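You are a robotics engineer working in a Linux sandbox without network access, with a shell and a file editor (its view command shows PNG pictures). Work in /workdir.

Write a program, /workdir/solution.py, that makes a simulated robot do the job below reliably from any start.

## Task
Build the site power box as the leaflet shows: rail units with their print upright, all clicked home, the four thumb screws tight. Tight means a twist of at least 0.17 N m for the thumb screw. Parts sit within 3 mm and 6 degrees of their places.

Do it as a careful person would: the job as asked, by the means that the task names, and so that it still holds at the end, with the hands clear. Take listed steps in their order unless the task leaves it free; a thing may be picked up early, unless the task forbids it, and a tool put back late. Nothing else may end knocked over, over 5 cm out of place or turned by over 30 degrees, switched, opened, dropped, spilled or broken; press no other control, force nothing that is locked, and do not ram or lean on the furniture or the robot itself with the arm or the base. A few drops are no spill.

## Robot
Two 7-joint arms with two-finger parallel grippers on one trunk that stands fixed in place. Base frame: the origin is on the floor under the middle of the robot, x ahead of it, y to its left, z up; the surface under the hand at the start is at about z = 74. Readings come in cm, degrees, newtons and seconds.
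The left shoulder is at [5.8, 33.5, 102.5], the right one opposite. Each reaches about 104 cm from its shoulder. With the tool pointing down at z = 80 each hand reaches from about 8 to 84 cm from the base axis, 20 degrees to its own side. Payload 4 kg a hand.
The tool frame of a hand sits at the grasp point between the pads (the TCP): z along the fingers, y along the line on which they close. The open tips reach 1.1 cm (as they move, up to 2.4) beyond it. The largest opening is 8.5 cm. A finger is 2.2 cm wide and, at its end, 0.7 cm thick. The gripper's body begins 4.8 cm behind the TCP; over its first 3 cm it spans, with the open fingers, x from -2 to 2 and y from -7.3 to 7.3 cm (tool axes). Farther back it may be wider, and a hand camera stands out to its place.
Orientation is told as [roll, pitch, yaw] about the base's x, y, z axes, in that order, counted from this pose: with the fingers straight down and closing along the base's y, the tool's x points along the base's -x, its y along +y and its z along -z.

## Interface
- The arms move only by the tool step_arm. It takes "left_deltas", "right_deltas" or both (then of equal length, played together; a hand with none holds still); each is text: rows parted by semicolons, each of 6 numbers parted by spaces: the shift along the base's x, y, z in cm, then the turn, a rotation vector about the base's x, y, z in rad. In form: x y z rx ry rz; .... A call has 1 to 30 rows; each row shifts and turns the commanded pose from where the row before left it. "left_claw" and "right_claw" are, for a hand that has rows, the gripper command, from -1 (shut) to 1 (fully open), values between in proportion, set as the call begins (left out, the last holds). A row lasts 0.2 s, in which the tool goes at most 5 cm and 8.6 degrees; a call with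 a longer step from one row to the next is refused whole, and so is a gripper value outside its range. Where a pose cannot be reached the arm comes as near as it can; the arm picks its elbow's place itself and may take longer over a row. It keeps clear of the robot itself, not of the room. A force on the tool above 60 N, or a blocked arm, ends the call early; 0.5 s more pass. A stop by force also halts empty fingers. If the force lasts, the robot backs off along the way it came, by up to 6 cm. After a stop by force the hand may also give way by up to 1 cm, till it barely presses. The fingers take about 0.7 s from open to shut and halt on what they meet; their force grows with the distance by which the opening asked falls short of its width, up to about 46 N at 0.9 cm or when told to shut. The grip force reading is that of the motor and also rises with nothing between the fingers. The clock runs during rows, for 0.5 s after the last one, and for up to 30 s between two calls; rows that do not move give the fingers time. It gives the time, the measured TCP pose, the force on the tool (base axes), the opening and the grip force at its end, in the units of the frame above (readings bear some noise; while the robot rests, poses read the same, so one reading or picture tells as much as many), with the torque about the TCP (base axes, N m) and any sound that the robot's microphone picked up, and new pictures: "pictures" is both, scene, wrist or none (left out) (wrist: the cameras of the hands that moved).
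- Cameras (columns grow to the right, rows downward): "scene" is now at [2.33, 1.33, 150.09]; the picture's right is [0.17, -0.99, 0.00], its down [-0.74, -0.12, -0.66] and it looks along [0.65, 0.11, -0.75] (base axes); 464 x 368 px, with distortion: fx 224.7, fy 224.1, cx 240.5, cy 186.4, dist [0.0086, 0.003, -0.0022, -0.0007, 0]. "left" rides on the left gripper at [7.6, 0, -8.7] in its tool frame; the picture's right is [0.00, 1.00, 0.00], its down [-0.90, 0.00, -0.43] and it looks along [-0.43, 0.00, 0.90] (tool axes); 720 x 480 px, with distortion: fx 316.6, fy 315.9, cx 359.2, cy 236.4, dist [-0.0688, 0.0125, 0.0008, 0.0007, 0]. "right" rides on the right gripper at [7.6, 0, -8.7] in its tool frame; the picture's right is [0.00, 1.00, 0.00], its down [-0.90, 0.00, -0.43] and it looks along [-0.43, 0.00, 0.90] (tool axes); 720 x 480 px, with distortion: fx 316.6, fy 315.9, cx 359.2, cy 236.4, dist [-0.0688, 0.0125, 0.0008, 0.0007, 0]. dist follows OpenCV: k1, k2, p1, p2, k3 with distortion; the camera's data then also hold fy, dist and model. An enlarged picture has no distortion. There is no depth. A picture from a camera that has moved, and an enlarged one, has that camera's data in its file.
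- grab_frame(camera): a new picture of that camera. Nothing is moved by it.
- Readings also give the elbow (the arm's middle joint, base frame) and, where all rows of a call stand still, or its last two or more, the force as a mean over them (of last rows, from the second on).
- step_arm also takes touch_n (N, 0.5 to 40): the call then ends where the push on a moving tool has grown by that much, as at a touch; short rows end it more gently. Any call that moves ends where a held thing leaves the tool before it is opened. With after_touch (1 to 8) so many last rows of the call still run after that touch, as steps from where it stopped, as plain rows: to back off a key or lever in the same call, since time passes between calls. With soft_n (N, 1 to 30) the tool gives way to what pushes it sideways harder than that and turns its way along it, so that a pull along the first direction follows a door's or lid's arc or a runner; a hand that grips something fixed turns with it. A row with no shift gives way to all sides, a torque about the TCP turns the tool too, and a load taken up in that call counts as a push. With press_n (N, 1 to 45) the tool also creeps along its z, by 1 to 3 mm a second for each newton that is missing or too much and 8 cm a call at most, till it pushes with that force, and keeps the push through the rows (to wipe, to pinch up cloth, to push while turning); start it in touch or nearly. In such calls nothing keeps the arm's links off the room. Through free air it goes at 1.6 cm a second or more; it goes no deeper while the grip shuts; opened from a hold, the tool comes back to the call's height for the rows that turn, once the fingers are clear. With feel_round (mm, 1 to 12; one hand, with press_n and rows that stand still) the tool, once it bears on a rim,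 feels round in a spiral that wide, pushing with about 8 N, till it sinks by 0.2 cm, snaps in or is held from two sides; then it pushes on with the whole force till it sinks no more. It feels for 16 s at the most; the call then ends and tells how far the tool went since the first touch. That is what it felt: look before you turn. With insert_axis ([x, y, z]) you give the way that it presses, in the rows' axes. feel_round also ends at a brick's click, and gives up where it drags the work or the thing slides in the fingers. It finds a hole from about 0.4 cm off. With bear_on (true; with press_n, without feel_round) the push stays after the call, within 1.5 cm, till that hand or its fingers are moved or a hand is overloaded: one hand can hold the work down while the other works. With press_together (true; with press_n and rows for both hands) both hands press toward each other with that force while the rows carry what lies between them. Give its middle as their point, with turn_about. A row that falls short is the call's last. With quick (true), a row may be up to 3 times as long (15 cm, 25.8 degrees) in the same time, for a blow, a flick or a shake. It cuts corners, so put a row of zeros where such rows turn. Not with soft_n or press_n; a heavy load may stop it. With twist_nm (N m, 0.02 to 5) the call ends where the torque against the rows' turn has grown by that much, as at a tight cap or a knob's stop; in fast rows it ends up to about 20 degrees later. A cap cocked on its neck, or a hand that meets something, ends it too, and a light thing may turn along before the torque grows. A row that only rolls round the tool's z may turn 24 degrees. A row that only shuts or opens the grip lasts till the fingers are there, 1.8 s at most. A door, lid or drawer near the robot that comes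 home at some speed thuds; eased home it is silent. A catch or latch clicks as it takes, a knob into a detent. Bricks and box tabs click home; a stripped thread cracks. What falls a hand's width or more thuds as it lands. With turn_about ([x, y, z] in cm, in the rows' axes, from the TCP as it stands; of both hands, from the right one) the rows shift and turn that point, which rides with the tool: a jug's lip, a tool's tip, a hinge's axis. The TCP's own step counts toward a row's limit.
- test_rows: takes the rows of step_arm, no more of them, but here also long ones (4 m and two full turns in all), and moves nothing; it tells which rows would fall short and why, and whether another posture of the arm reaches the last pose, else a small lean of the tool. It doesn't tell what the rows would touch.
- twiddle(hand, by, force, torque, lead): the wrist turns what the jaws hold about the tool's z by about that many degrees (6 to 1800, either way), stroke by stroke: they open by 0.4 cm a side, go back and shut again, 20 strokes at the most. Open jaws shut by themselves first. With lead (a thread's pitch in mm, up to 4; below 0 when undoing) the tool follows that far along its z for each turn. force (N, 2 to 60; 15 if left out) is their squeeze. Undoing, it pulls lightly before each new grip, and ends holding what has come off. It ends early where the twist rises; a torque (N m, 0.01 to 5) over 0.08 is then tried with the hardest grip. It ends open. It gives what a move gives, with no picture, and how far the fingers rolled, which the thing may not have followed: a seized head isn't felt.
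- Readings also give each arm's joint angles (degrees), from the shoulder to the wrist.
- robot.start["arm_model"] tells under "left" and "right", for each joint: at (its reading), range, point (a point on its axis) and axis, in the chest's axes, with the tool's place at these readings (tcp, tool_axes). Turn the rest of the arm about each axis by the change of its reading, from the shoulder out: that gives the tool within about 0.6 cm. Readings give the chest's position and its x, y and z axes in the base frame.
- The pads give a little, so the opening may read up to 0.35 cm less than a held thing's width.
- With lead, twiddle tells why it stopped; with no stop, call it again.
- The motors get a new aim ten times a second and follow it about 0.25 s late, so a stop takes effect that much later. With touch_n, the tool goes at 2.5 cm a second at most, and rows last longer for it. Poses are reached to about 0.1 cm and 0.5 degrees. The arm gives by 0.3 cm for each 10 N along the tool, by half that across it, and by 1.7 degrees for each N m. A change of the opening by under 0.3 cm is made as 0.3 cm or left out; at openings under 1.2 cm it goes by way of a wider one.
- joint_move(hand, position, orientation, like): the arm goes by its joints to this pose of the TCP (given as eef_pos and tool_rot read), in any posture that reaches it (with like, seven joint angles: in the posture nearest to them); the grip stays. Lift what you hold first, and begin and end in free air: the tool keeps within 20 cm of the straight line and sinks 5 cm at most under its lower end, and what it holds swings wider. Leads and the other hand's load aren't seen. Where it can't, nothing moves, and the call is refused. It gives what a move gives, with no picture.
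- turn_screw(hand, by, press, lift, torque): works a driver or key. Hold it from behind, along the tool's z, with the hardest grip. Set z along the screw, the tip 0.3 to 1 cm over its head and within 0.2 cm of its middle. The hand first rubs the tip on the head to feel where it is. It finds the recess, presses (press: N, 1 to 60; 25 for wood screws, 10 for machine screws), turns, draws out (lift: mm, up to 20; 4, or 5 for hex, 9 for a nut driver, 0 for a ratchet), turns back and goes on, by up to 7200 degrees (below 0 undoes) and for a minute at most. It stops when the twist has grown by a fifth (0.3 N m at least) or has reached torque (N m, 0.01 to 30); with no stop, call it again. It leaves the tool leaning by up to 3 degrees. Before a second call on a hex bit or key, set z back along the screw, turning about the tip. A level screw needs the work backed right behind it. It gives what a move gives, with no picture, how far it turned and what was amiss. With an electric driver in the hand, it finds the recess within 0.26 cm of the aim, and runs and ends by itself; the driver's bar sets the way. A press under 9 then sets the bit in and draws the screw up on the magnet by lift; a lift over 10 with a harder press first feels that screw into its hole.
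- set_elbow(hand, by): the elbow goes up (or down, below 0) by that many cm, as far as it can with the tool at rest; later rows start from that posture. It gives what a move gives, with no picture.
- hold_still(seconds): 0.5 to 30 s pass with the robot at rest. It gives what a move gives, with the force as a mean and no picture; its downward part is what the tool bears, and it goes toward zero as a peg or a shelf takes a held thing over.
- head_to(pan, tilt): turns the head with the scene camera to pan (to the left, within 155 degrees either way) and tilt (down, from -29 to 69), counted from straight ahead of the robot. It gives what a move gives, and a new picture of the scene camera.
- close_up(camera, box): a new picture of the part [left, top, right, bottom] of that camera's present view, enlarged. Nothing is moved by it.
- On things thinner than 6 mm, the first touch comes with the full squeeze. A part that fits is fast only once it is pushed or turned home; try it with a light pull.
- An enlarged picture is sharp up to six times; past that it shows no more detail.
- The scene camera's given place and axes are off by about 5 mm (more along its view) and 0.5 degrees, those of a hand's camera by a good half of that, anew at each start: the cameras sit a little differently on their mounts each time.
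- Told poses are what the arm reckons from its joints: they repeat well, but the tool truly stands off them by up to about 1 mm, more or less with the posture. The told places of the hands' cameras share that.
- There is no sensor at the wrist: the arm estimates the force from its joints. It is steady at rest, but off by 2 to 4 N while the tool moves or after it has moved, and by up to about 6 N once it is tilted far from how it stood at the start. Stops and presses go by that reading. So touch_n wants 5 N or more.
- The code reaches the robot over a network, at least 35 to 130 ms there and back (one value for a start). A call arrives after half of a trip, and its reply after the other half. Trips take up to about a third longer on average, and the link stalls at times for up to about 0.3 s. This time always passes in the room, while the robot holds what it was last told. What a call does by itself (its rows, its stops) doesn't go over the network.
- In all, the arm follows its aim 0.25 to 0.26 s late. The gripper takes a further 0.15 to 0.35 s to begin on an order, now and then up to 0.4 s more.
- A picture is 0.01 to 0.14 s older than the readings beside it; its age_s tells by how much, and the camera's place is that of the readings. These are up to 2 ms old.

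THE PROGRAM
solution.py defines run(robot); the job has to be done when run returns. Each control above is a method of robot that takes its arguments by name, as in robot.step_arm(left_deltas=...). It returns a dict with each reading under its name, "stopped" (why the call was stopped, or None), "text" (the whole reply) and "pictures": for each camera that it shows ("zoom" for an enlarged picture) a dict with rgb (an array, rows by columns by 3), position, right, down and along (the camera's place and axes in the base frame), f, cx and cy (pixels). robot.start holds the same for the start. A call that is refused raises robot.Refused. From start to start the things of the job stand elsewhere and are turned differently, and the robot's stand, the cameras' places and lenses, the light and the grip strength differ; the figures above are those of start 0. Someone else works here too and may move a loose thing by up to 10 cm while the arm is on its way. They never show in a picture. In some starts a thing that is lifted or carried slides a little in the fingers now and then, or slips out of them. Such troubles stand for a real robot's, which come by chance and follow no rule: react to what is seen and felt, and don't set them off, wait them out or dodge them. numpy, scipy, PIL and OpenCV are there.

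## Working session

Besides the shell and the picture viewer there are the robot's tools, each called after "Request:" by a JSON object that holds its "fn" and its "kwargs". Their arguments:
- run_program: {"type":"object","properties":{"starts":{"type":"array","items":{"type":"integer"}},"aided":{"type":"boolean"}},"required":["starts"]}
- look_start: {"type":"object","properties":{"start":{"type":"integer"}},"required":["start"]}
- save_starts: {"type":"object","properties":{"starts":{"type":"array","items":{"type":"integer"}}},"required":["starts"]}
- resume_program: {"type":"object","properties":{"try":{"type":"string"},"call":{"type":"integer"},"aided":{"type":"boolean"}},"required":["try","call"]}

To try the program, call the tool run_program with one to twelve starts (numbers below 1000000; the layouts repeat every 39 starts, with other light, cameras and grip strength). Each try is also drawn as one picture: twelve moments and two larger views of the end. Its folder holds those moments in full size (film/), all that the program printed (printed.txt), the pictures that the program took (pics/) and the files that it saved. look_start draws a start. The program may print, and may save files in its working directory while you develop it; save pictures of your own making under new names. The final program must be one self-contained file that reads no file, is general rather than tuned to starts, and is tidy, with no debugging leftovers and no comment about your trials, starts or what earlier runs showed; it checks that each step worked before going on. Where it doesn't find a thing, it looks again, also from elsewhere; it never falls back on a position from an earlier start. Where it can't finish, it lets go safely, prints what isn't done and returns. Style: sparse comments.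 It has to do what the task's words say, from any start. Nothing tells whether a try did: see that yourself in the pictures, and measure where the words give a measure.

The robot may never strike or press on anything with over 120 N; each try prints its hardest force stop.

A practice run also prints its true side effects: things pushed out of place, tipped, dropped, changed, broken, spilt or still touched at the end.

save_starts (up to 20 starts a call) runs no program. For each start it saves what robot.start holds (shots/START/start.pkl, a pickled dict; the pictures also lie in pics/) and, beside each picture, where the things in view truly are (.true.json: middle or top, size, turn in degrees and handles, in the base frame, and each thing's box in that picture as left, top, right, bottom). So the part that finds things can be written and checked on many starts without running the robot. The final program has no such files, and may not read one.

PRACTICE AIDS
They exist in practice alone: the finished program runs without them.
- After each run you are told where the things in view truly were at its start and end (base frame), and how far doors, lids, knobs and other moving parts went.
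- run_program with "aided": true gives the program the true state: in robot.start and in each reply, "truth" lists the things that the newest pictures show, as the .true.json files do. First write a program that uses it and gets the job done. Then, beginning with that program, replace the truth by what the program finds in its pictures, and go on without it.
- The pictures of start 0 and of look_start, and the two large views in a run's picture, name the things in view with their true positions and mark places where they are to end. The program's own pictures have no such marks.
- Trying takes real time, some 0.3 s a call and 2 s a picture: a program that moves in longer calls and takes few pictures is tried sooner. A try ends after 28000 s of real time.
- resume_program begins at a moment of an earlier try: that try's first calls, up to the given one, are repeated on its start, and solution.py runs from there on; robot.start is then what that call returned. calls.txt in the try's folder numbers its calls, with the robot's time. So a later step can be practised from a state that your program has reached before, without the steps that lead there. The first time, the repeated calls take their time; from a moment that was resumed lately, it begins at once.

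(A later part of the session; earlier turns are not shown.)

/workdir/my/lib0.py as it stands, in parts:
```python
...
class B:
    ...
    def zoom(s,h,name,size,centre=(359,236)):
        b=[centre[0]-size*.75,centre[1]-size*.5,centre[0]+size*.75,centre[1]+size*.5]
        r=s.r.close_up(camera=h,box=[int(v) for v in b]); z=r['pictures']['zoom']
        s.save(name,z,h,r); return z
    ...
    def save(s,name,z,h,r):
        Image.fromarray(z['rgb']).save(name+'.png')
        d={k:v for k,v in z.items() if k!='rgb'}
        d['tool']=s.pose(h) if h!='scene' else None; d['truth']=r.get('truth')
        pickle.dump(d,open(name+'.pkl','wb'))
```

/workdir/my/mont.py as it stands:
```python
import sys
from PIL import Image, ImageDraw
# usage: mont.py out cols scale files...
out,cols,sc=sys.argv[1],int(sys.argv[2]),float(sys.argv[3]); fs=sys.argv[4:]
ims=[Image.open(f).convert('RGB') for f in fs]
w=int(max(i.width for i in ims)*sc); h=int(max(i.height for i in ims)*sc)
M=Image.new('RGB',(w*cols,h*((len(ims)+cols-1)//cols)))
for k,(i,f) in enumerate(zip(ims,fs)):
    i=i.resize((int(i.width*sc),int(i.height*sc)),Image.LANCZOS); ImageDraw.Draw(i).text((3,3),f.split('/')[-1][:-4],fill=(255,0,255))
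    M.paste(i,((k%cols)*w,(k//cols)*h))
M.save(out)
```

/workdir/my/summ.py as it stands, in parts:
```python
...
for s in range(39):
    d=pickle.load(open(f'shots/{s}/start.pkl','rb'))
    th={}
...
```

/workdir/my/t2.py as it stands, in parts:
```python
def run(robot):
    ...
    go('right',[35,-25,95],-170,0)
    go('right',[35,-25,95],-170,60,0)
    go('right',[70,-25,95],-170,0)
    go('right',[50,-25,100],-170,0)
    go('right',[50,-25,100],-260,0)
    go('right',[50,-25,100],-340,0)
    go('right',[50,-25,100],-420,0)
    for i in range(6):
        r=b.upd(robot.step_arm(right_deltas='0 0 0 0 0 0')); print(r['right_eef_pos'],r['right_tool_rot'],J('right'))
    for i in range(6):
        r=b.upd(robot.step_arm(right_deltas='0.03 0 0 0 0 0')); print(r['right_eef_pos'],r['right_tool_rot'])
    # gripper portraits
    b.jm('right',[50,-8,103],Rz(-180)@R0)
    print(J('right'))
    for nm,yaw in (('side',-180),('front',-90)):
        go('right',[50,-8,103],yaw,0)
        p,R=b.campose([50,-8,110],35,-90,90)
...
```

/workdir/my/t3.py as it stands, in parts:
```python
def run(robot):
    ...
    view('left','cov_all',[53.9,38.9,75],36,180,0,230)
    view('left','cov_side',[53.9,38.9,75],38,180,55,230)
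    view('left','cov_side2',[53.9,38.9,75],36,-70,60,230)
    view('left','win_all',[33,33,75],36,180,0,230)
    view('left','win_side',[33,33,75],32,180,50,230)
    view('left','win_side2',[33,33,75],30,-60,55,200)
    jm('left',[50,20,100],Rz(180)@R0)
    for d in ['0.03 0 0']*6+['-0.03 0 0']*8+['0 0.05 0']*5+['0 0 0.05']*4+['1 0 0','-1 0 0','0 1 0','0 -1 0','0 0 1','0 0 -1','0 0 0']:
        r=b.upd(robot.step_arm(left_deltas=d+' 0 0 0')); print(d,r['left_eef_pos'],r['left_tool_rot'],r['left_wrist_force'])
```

Request:
{"fn": "run_program", "kwargs": {"starts": [29]}}

```text
start 29: the program ran to its end; ended at 175 s after 74 calls; force stops 0; side effects: none; picture: runs/007_start29/film.png
truly, at the start (base frame, cm): power box case middle [50.0, 5.0, 76.7], turned -90.0 degrees; copper busbar middle [27.6, 7.1, 75.4], turned -93.0 degrees; cable gland middle [33.5, 17.5, 75.7], turned -125.0 degrees; power box cover middle [53.9, 38.9, 76.2], turned 89.0 degrees; main switch middle [64.0, -14.9, 75.8], turned 36.0 degrees; earth leakage trip middle [39.0, -31.9, 75.8], turned -74.0 degrees; surge arrester middle [56.6, -28.7, 74.9], turned 173.0 degrees; supply lamp middle [41.8, -46.6, 74.9], turned 177.0 degrees; circuit breaker middle [53.0, -13.3, 74.9], turned 88.0 degrees; circuit breaker middle [43.7, -19.5, 74.9], turned 157.0 degrees; circuit breaker middle [50.6, -43.1, 74.9], turned 4.0 degrees; neutral block middle [72.3, -27.4, 74.9], turned -35.0 degrees; earth block middle [61.3, -42.8, 74.9], turned -36.0 degrees; yellow site outlet middle [35.8, -9.3, 76.6], turned 87.0 degrees; blue site outlet middle [34.2, -21.0, 76.6], turned 157.0 degrees; blue site outlet middle [32.8, -39.9, 76.6], turned 11.0 degrees
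truly, at the end (base frame, cm): power box case middle [50.0, 5.0, 76.7], turned -90.0 degrees; copper busbar middle [27.6, 7.1, 75.4], turned -93.0 degrees; cable gland middle [33.5, 17.5, 75.7], turned -125.0 degrees; power box cover middle [53.9, 38.9, 76.2], turned 89.0 degrees; main switch middle [64.0, -14.9, 75.8], turned 36.0 degrees; earth leakage trip middle [39.0, -31.9, 75.8], turned -74.0 degrees; surge arrester middle [56.6, -28.7, 74.9], turned 173.0 degrees; supply lamp middle [41.8, -46.6, 74.9], turned 177.0 degrees; circuit breaker middle [53.0, -13.3, 74.9], turned 88.0 degrees; circuit breaker middle [43.7, -19.5, 74.9], turned 157.0 degrees; circuit breaker middle [50.6, -43.1, 74.9], turned 4.0 degrees; neutral block middle [72.3, -27.4, 74.9], turned -35.0 degrees; earth block middle [61.3, -42.8, 74.9], turned -36.0 degrees; yellow site outlet middle [35.8, -9.3, 76.6], turned 87.0 degrees; blue site outlet middle [34.2, -21.0, 76.6], turned 157.0 degrees; blue site outlet middle [32.8, -39.9, 76.6], turned 11.0 degrees
0 maxq 54 dt 3.9 real 2.4 None
jm dq [ 5.  0.  9. -1.  4. -1.  1.] err [-0.01  0.01 -0.02] 0.14 maxq 149 dt 7.3 real 4.4 None
jm dq [ 0.  0.  0. -0. -0. -0. -0.] err [ 0.03 -0.05 -0.03] 0.22 maxq 140 dt 7.5 real 4.5 None
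jm dq [ 3. -0.  4. -0. -1.  0.  2.] err [-0.07 -0.01  0.03] 0.22 maxq 78 dt 4.5 real 2.7 None
jm dq [-0.  1. -0. -1.  0.  0.  0.] err [ 0.05 -0.01  0.02] 0.14 maxq 86 dt 5.1 real 3.1 None
0.03 0 0 [50.04, 20.03, 100.0] [0.1, -0.1, -179.9] [-0.6, 1.3, -1.8]
0.03 0 0 [50.04, 20.03, 100.01] [0.1, -0.1, -179.9] [-0.4, 1.3, -1.6]
0.03 0 0 [50.04, 20.03, 100.01] [0.1, -0.1, -179.9] [-0.5, 1.1, -1.7]
0.03 0 0 [50.15, 20.03, 100.02] [0.1, -0.1, -179.9] [-1.7, 1.6, -1.2]
0.03 0 0 [50.14, 20.03, 100.02] [0.1, -0.1, -179.9] [-1.8, 1.5, -1.4]
0.03 0 0 [50.15, 20.03, 100.02] [0.1, -0.1, -179.9] [-1.6, 1.6, -1.1]
-0.03 0 0 [50.14, 20.03, 100.02] [0.1, -0.1, -179.9] [-1.9, 1.7, -1.3]
-0.03 0 0 [50.14, 20.03, 100.02] [0.1, -0.1, -179.9] [-1.5, 1.7, -1.1]
-0.03 0 0 [50.14, 20.03, 100.02] [0.1, -0.1, -179.9] [-1.6, 1.7, -1.2]
-0.03 0 0 [50.04, 20.04, 100.04] [0.1, -0.1, -179.9] [0.0, 0.4, -1.9]
-0.03 0 0 [50.04, 20.04, 100.04] [0.1, -0.1, -179.9] [-0.4, 0.2, -1.6]
-0.03 0 0 [50.04, 20.04, 100.04] [0.1, -0.1, -179.9] [-0.1, 0.5, -1.9]
-0.03 0 0 [49.94, 20.01, 100.03] [0.1, -0.1, -179.9] [-0.4, -0.4, -1.6]
-0.03 0 0 [49.94, 20.01, 100.03] [0.1, -0.1, -179.9] [-0.4, 0.0, -1.5]
0 0.05 0 [49.94, 20.01, 100.03] [0.1, -0.1, -179.9] [-0.4, -0.3, -1.2]
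0 0.05 0 [49.93, 20.14, 100.0] [0.1, -0.1, -179.9] [-1.0, 0.1, -2.7]
0 0.05 0 [49.93, 20.12, 100.01] [0.1, -0.1, -179.9] [-1.2, -0.1, -2.5]
0 0.05 0 [49.93, 20.24, 100.0] [0.1, -0.1, -179.9] [-0.9, 0.2, -1.7]
0 0.05 0 [49.93, 20.22, 100.02] [0.1, -0.1, -179.9] [-0.7, 0.1, -1.7]
0 0 0.05 [49.93, 20.22, 100.01] [0.1, -0.1, -179.9] [-0.6, 0.1, -1.5]
0 0 0.05 [49.96, 20.22, 100.14] [0.1, -0.1, -179.9] [-0.2, -0.5, -1.2]
0 0 0.05 [49.95, 20.22, 100.14] [0.1, -0.1, -179.9] [-0.5, -0.6, -1.0]
0 0 0.05 [49.94, 20.23, 100.24] [0.1, -0.1, -179.9] [-1.1, 0.9, -2.2]
1 0 0 [50.92, 20.3, 100.17] [0.1, -0.2, -179.9] [-1.5, 0.3, -0.7]
-1 0 0 [49.93, 20.29, 100.16] [0.1, -0.1, -179.9] [0.8, -1.1, -1.6]
0 1 0 [49.93, 21.25, 100.23] [0.1, -0.1, -179.9] [-1.5, -1.8, -2.0]
0 -1 0 [49.93, 20.26, 100.14] [0.0, -0.2, -179.9] [-0.8, 1.1, -1.1]
0 0 1 [49.93, 20.3, 101.24] [0.1, -0.1, -179.9] [-1.1, -0.1, -3.0]
0 0 -1 [49.91, 20.25, 100.15] [0.1, -0.2, -179.9] [-1.1, 0.6, -1.2]
0 0 0 [49.92, 20.26, 100.19] [0.1, -0.1, -179.9] [-1.0, 0.5, -1.2]
```

```bash
cd /workdir; head -22 runs/007_start29/printed.txt; cd runs/007_start29;  python3 ../../my/mont.py ../../my/m.png 2 1 c_all.png c_slot.png c_rib.png c_pock.png c_clip.png c_boss.png;  python3 ../../my/mont.py ../../my/m2.png 2 1 cov_all.png cov_side.png cov_side2.png win_all.png win_side.png win_side2.png
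```

```text
jm dq [ 6. -1. 10. -1. -1. -1.  5.] err [ 0.01  0.   -0.06] 0.25 maxq 183 dt 8.3 real 5.2 None
jm dq [ 1.  1.  2. -1. -1. -0.  1.] err [-0.01  0.01 -0.05] 0.2 maxq 216 dt 11.7 real 7.3 None
jm dq [-1.  1. -1. -1.  1. -0. -1.] err [-0.01  0.01 -0.02] 0.22 maxq 147 dt 8.6 real 5.1 None
jm dq [ 1. -0.  3.  0. -1. -0.  1.] err [0.02 0.   0.01] 0.2 maxq 204 dt 11.4 real 7.0 None
jm dq [ 2.  0.  3. -1. -2. -1.  2.] err [0.05 0.03 0.04] 0.1 maxq 78 dt 5.1 real 3.2 None
jm dq [ 1.  0.  2. -1. -1. -0.  1.] err [-0.04 -0.03 -0.03] 0.28 maxq 21 dt 2.2 real 1.3 None
jm dq [ 2.  0.  3. -0.  0. -1. -0.] err [-0.03  0.06 -0.01] 0.27 maxq 32 dt 2.5 real 1.6 None
jm dq [ 0.  1.  0. -0.  0. -0. -1.] err [-0.06 -0.04 -0.02] 0.34 maxq 25 dt 2.5 real 1.4 None
jm dq [-0.  0. -0. -0.  0. -0. -0.] err [ 0.06 -0.   -0.02] 0.17 maxq 132 dt 7.7 real 5.0 None
jm dq [ 0.  0.  0. -0.  0.  0.  0.] err [-0.04  0.05  0.  ] 0.14 maxq 101 dt 6.3 real 3.9 None
jm dq [-1.  1. -1. -1.  1.  0. -1.] err [ 0.03 -0.03 -0.01] 0.32 maxq 35 dt 2.9 real 1.7 None
jm dq [-1.  1. -2. -1.  2.  1. -1.] err [-0.   -0.    0.01] 0.16 maxq 195 dt 11.0 real 6.7 None
jm dq [ 0.  0.  1. -0. -1. -0.  0.] err [-0.05  0.01 -0.05] 0.2 maxq 131 dt 7.8 real 4.6 None
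jm dq [-1.  0. -1. -0.  1. -0. -0.] err [ 0.02  0.01 -0.01] 0.31 maxq 77 dt 5.0 real 3.0 None
jm dq [-0.  1. -0. -1.  0.  0.  0.] err [-0.03  0.02 -0.01] 0.28 maxq 54 dt 3.9 real 2.3 None
jm dq [ 2.  0.  3. -1. -0. -1.  1.] err [0.   0.04 0.01] 0.37 maxq 214 dt 11.8 real 7.2 None
jm dq [-0.  1. -0. -0.  1.  0. -0.] err [-0.02  0.03 -0.03] 0.22 maxq 120 dt 7.3 real 4.5 None
jm dq [ 3.  1.  3. -1.  0.  0.  1.] err [-0.05 -0.01 -0.03] 0.22 maxq 93 dt 5.2 real 3.3 None
no ik [74.1289268  38.9        92.96640729]
jm dq [-1.  1. -1. -0.  1. -0. -0.] err [ 0.01 -0.   -0.  ] 0.0 maxq 54 dt 3.9 real 2.4 None
jm dq [ 5.  0.  9. -1.  4. -1.  1.] err [-0.01  0.01 -0.02] 0.14 maxq 149 dt 7.3 real 4.4 None
jm dq [ 0.  0.  0. -0. -0. -0. -0.] err [ 0.03 -0.05 -0.03] 0.22 maxq 140 dt 7.5 real 4.5 NoneTraceback (most recent call last):
  File "/workdir/runs/007_start29/../../my/mont.py", line 5, in <module>
    ims=[Image.open(f).convert('RGB') for f in fs]
         ~~~~~~~~~~^^^
    fp = builtins.open(filename, "rb")
FileNotFoundError: [Errno 2] No such file or directory: 'cov_side.png'
```

View /workdir/my/m.png

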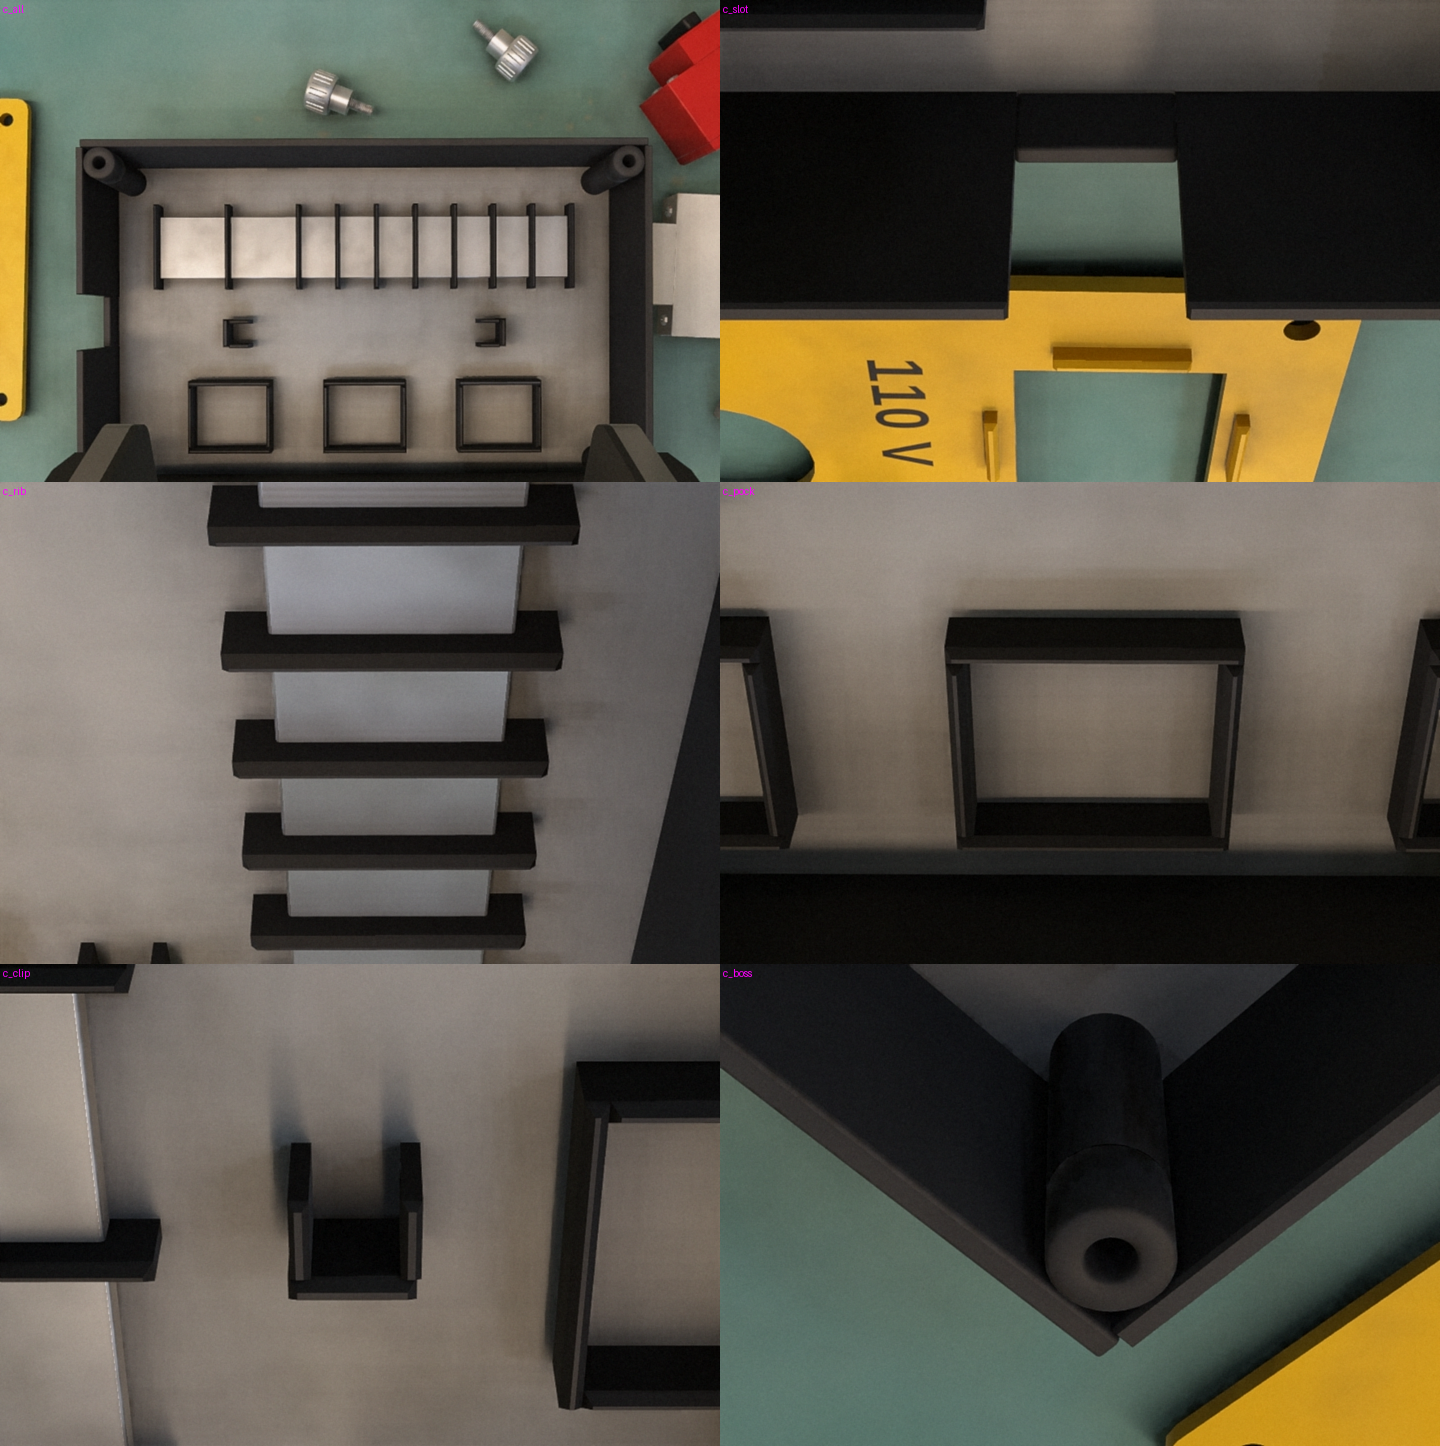

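View /workdir/my/m2.png

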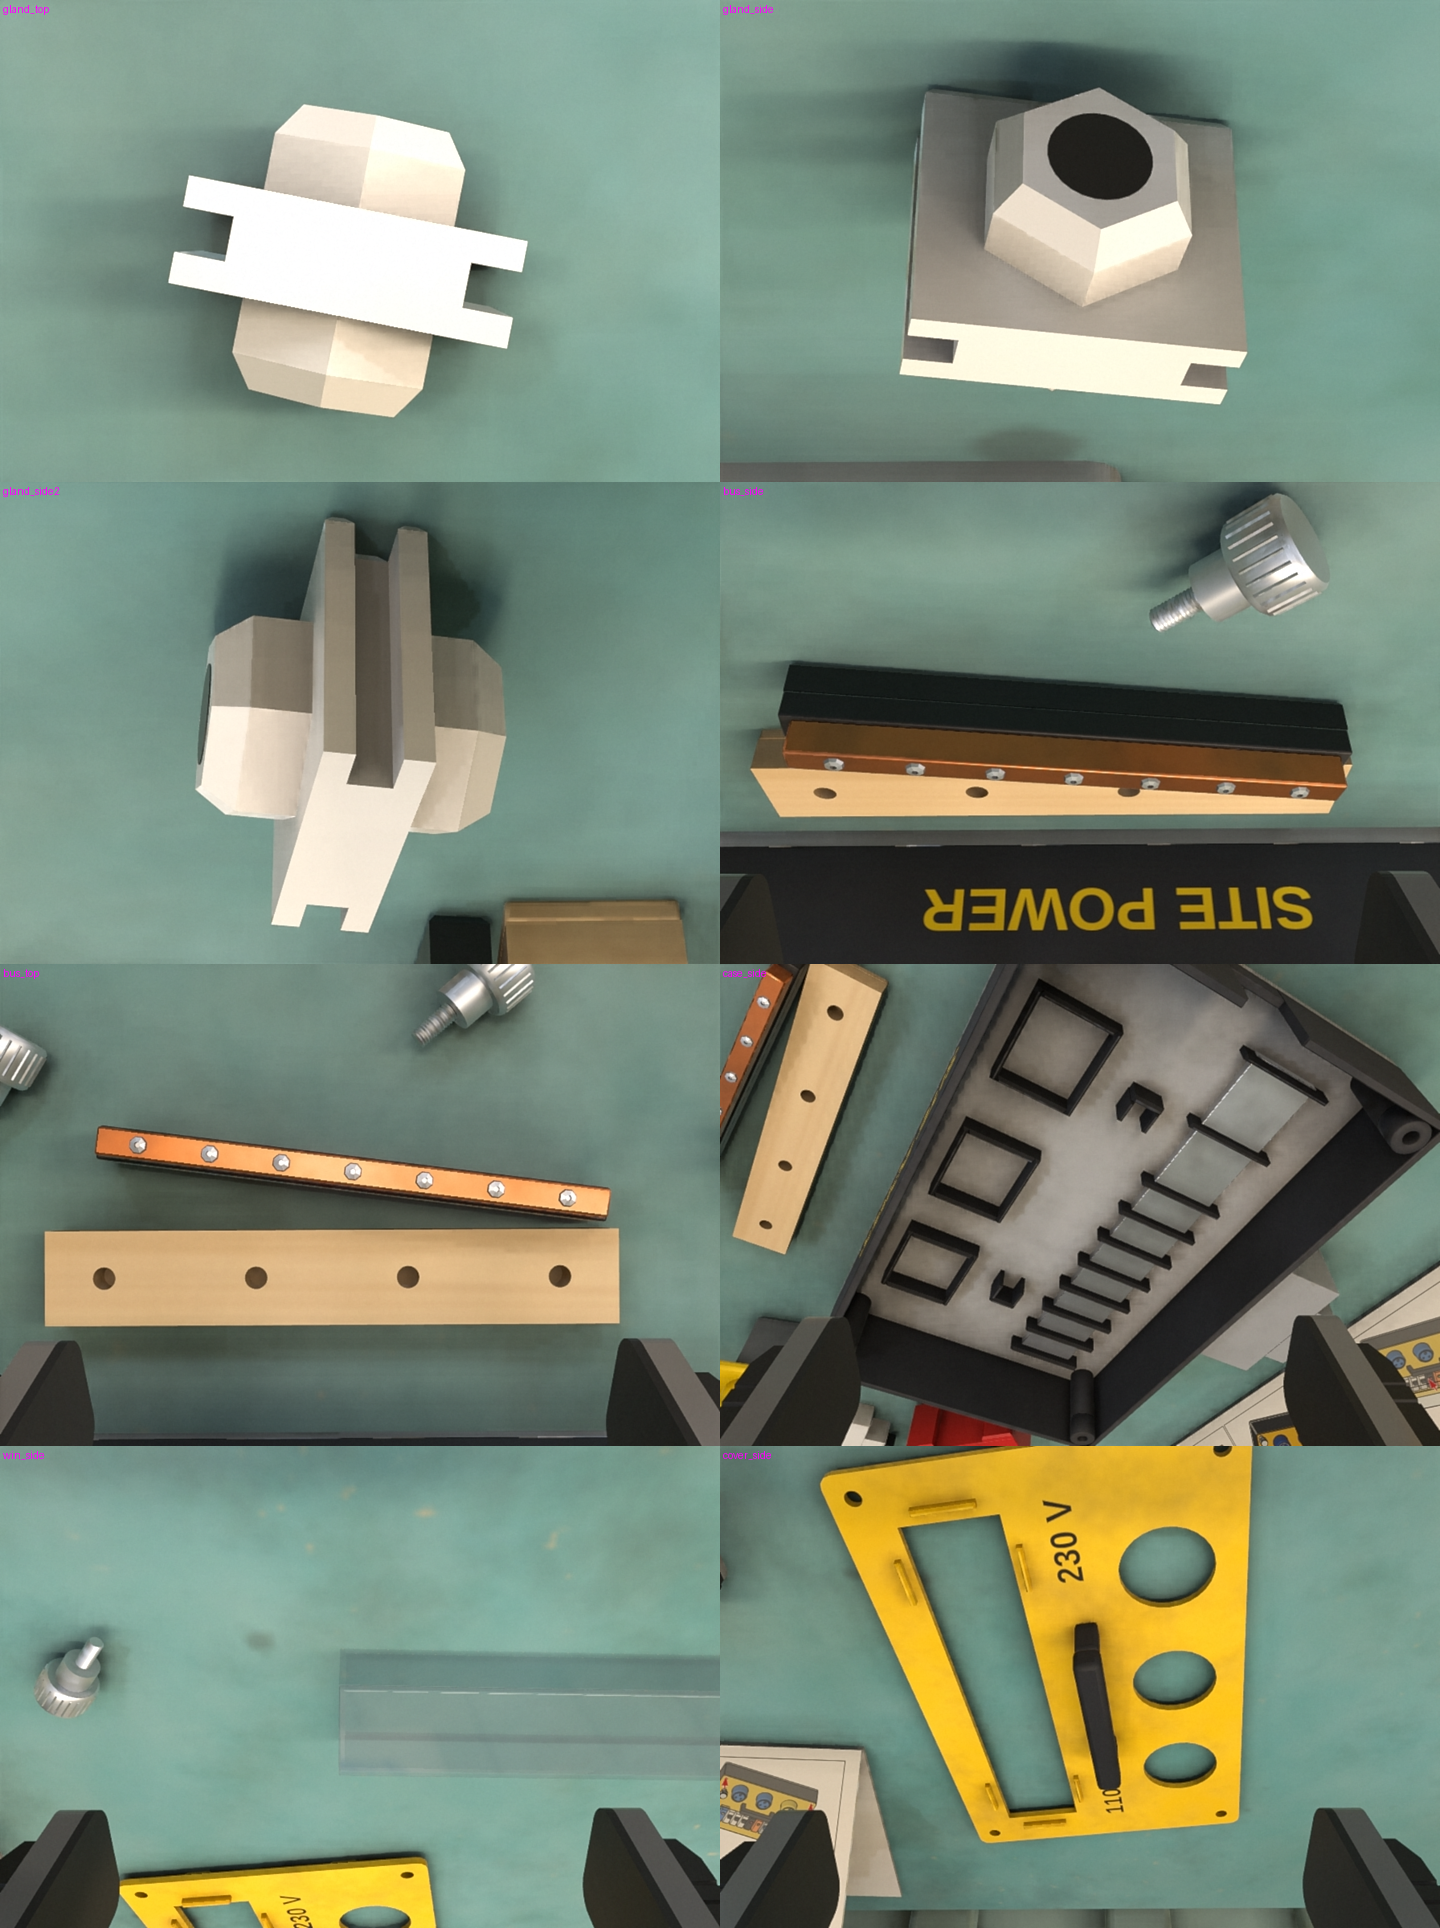

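```bash
cd /workdir/runs/007_start29; python3 ../../my/mont.py ../../my/m2.png 2 1 cov_all.png cov_side2.png win_all.png win_side.png win_side2.png strip2.png
```

```text
(no output)
```

View /workdir/my/m2.png

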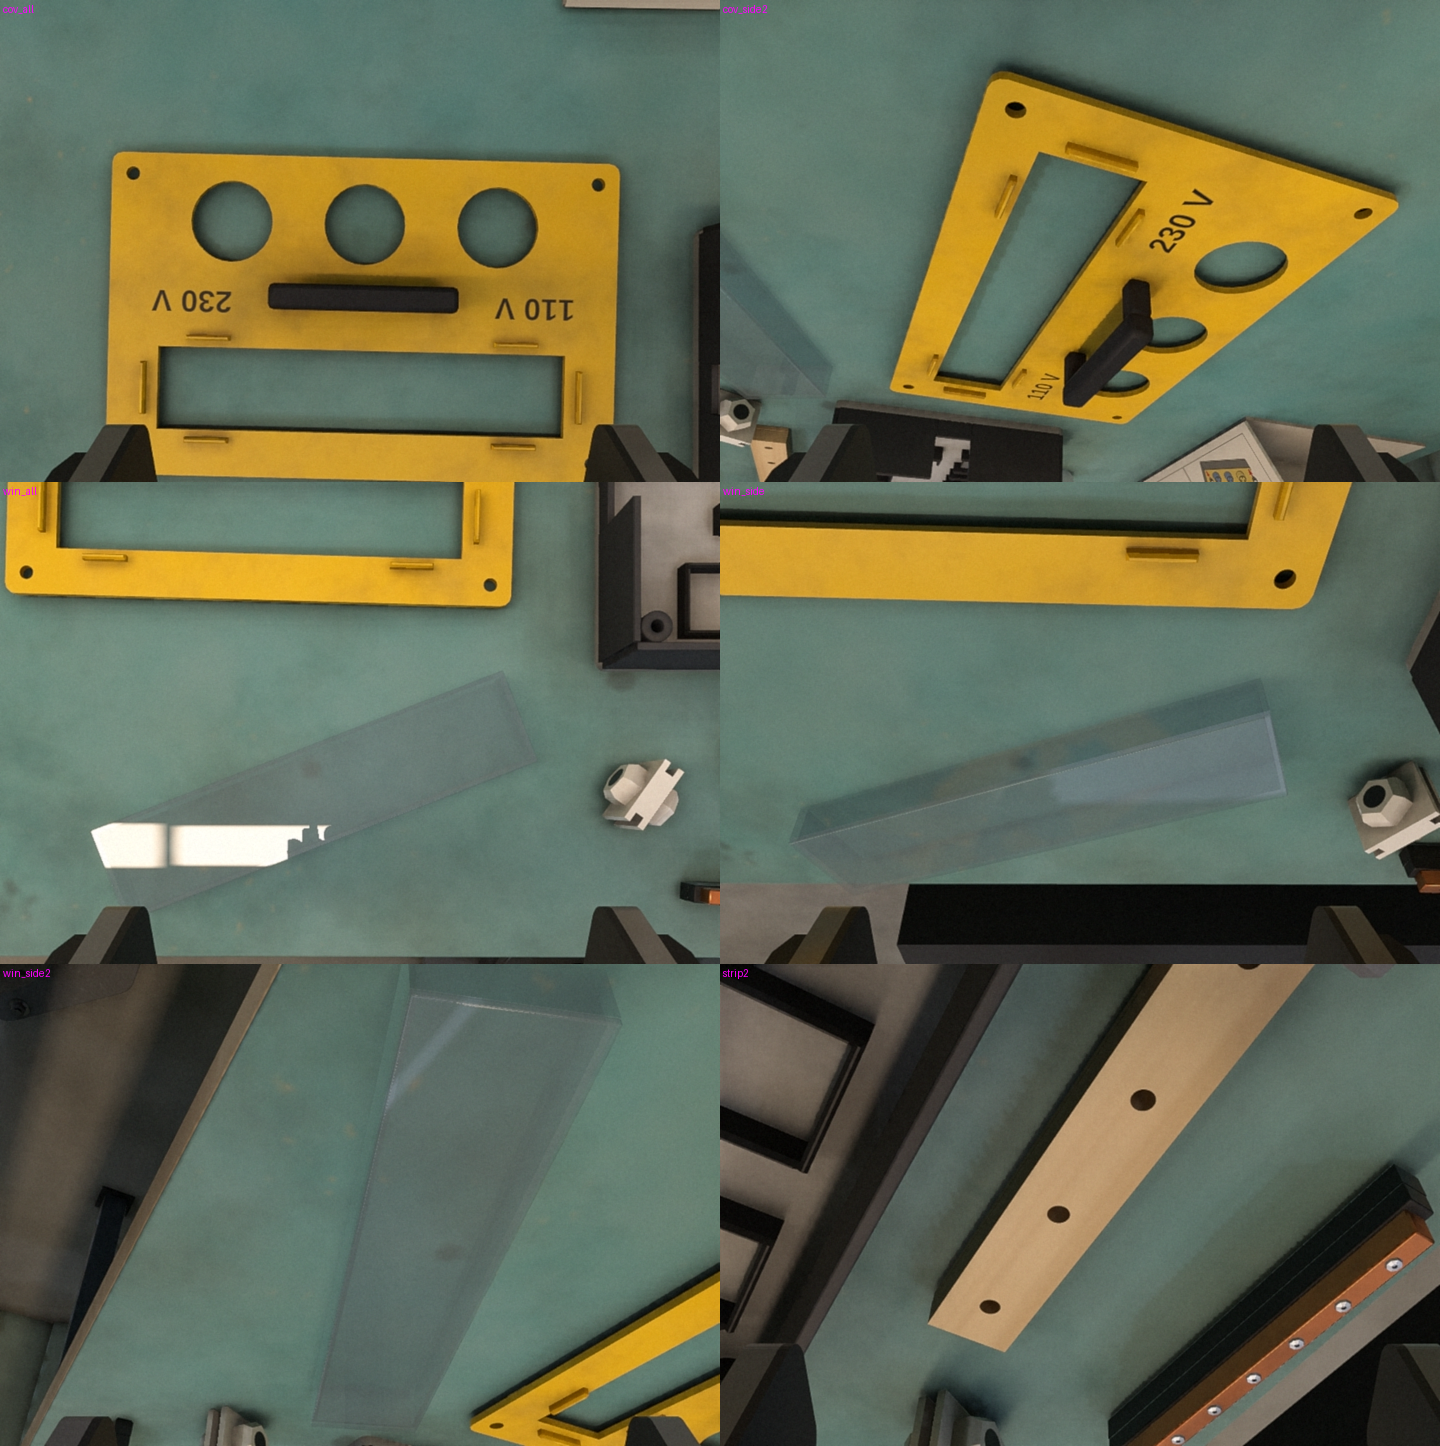

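```bash
cd /workdir && cat > my/v0.py <<'E'
import numpy as np, cv2, pickle, json
from PIL import Image
class Pic:
    def __init__(s,d,rgb=None):
        s.rgb=d['rgb'] if rgb is None else rgb
        s.c=np.array(d['position'],float); R=np.c_[d['right'],d['down'],d['along']]; u,_,v=np.linalg.svd(R); s.R=u@v
        s.K=np.array([[d['f'],0,d['cx']],[0,d.get('fy',d['f']),d['cy']],[0,0,1.]]); s.dist=np.array(d.get('dist',np.zeros(5)),float); s.d=d
    def proj(s,P):
        P=np.asarray(P,float); q=(P.reshape(-1,3)-s.c)@s.R
        x,y=q[:,0]/q[:,2],q[:,1]/q[:,2]; r=x*x+y*y; k1,k2,p1,p2,k3=s.dist; g=1+r*(k1+r*(k2+r*k3))
        u=x*g+2*p1*x*y+p2*(r+2*x*x); v=y*g+p1*(r+2*y*y)+2*p2*x*y
        return np.c_[u*s.K[0,0]+s.K[0,2],v*s.K[1,1]+s.K[1,2]].reshape(P.shape[:-1]+(2,))
    def ray(s,uv):
        n=cv2.undistortPoints(np.array(uv,float).reshape(-1,1,2),s.K,s.dist)[:,0]
        return np.c_[n,np.ones(len(n))]@s.R.T
    def on(s,uv,z):
        r=s.ray(uv); return s.c+r*((z-s.c[2])/r[:,2])[:,None]
    def rect(s,o,ex,ey,w,h,res):
        u,v=np.meshgrid(np.arange(int(w/res))*res,np.arange(int(h/res))*res)
        m=s.proj(np.array(o)+u[...,None]*np.array(ex)+v[...,None]*np.array(ey)).astype(np.float32)
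        return cv2.remap(s.rgb,m[...,0],m[...,1],cv2.INTER_LINEAR)
def load(f):
    d=pickle.load(open(f+'.pkl','rb')); return Pic(d,np.array(Image.open(f+'.png').convert('RGB')))
def loadj(f):
    return Pic(json.load(open(f+'.json')),np.array(Image.open(f+'.png').convert('RGB')))
def tri(obs):
    A=np.zeros((3,3)); b=np.zeros(3)
    for p,uv in obs:
        r=p.ray(uv)[0]; r/=np.linalg.norm(r); M=np.eye(3)-np.outer(r,r); A+=M; b+=M@p.c
    return np.linalg.solve(A,b)
E
python3 - <<'E'
import sys; sys.path.insert(0,'my')
from v0 import *
ims=[]
for s in (0,13,29,38):
    d=pickle.load(open(f'shots/{s}/start.pkl','rb')); p=Pic(d['pictures']['scene'])
    im=p.rect([120,100,74],[0,-1,0],[-1,0,0],200,110,0.3).copy()
    for x in range(20,121,10): cv2.line(im,(0,int((120-x)/.3)),(8,int((120-x)/.3)),(255,0,0)); cv2.putText(im,str(x),(10,int((120-x)/.3)+4),0,.35,(255,0,0))
    for y in range(-100,101,20): cv2.line(im,(int((100-y)/.3),0),(int((100-y)/.3),8),(255,0,0)); cv2.putText(im,str(y),(int((100-y)/.3)-8,20),0,.35,(255,0,0))
    ims.append(im)
Image.fromarray(np.vstack([np.hstack(ims[:2]),np.hstack(ims[2:])])).save('my/m.png')
a=loadj('runs/003_start0/pics/006_left'); b=loadj('runs/003_start0/pics/009_left'); c=loadj('runs/003_start0/pics/002_zoom')
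print('leaf bottom',a.on([[181,141],[487,151]],74.3))
print('leaf top right', tri([(b,[199,219]),(c,[381,143])]), 'top left',tri([(b,[464,214]),(c,[59,108])]))
print('leaf bot right', tri([(a,[181,141]),(c,[345,374])]),'bot left',tri([(a,[487,151]),(c,[39,340])]))
for s in range(39):
    d=pickle.load(open(f'shots/{s}/start.pkl','rb')); print(s,d['left_eef_pos'],d['right_eef_pos'],d['left_joint angles'][6],d['right_joint angles'][6],d['head pan, tilt'],d['pictures']['left']['f'],d['pictures']['scene']['f']) if s%4==0 else 0
E
```

```text
leaf bottom [[89.99365593 -9.44645203 74.3       ]
 [92.38085086 33.31646645 74.3       ]]
leaf top right [103.59762505  -9.79718167 100.72566235] top left [107.06749305  32.10161399 100.50387436]
leaf bot right [89.33733933 -8.94180666 74.88641804] bot left [85.87865088 30.55929213 78.48045408]
0 [41.0, 20.8, 109.35] [52.0, -15.82, 100.97] 146.3 143.1 [9.5, 48.8] 316.6 224.7
4 [44.15, 31.71, 109.25] [51.67, -16.91, 100.91] 153.2 143.8 [8.6, 42.5] 316.6 178.3
8 [47.24, 26.96, 103.83] [44.19, -12.72, 106.5] 126.0 139.5 [12.3, 57.8] 316.6 214.7
12 [37.48, -3.27, 99.58] [45.82, -45.6, 105.6] 123.6 -142.7 [-8.0, 51.4] 316.6 192.4
16 [52.45, 34.32, 99.7] [37.24, -5.45, 103.44] -159.9 135.4 [14.0, 55.9] 316.6 224.4
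20 [42.55, 17.46, 107.67] [44.24, -12.58, 108.12] 147.2 142.3 [4.5, 53.7] 316.6 185.1
24 [37.46, 3.52, 101.85] [49.07, -39.74, 100.41] 128.1 -137.1 [-9.2, 57.3] 316.6 197.1
28 [48.17, 40.08, 102.02] [45.15, -8.44, 104.82] -157.3 140.2 [9.7, 56.4] 316.6 178.0
32 [43.77, 14.11, 109.15] [48.89, -23.83, 99.27] 145.3 139.6 [11.1, 55.9] 316.6 224.4
36 [43.12, 15.9, 105.62] [50.53, -20.04, 100.9] 147.3 141.0 [0.9, 53.0] 316.6 248.6
```

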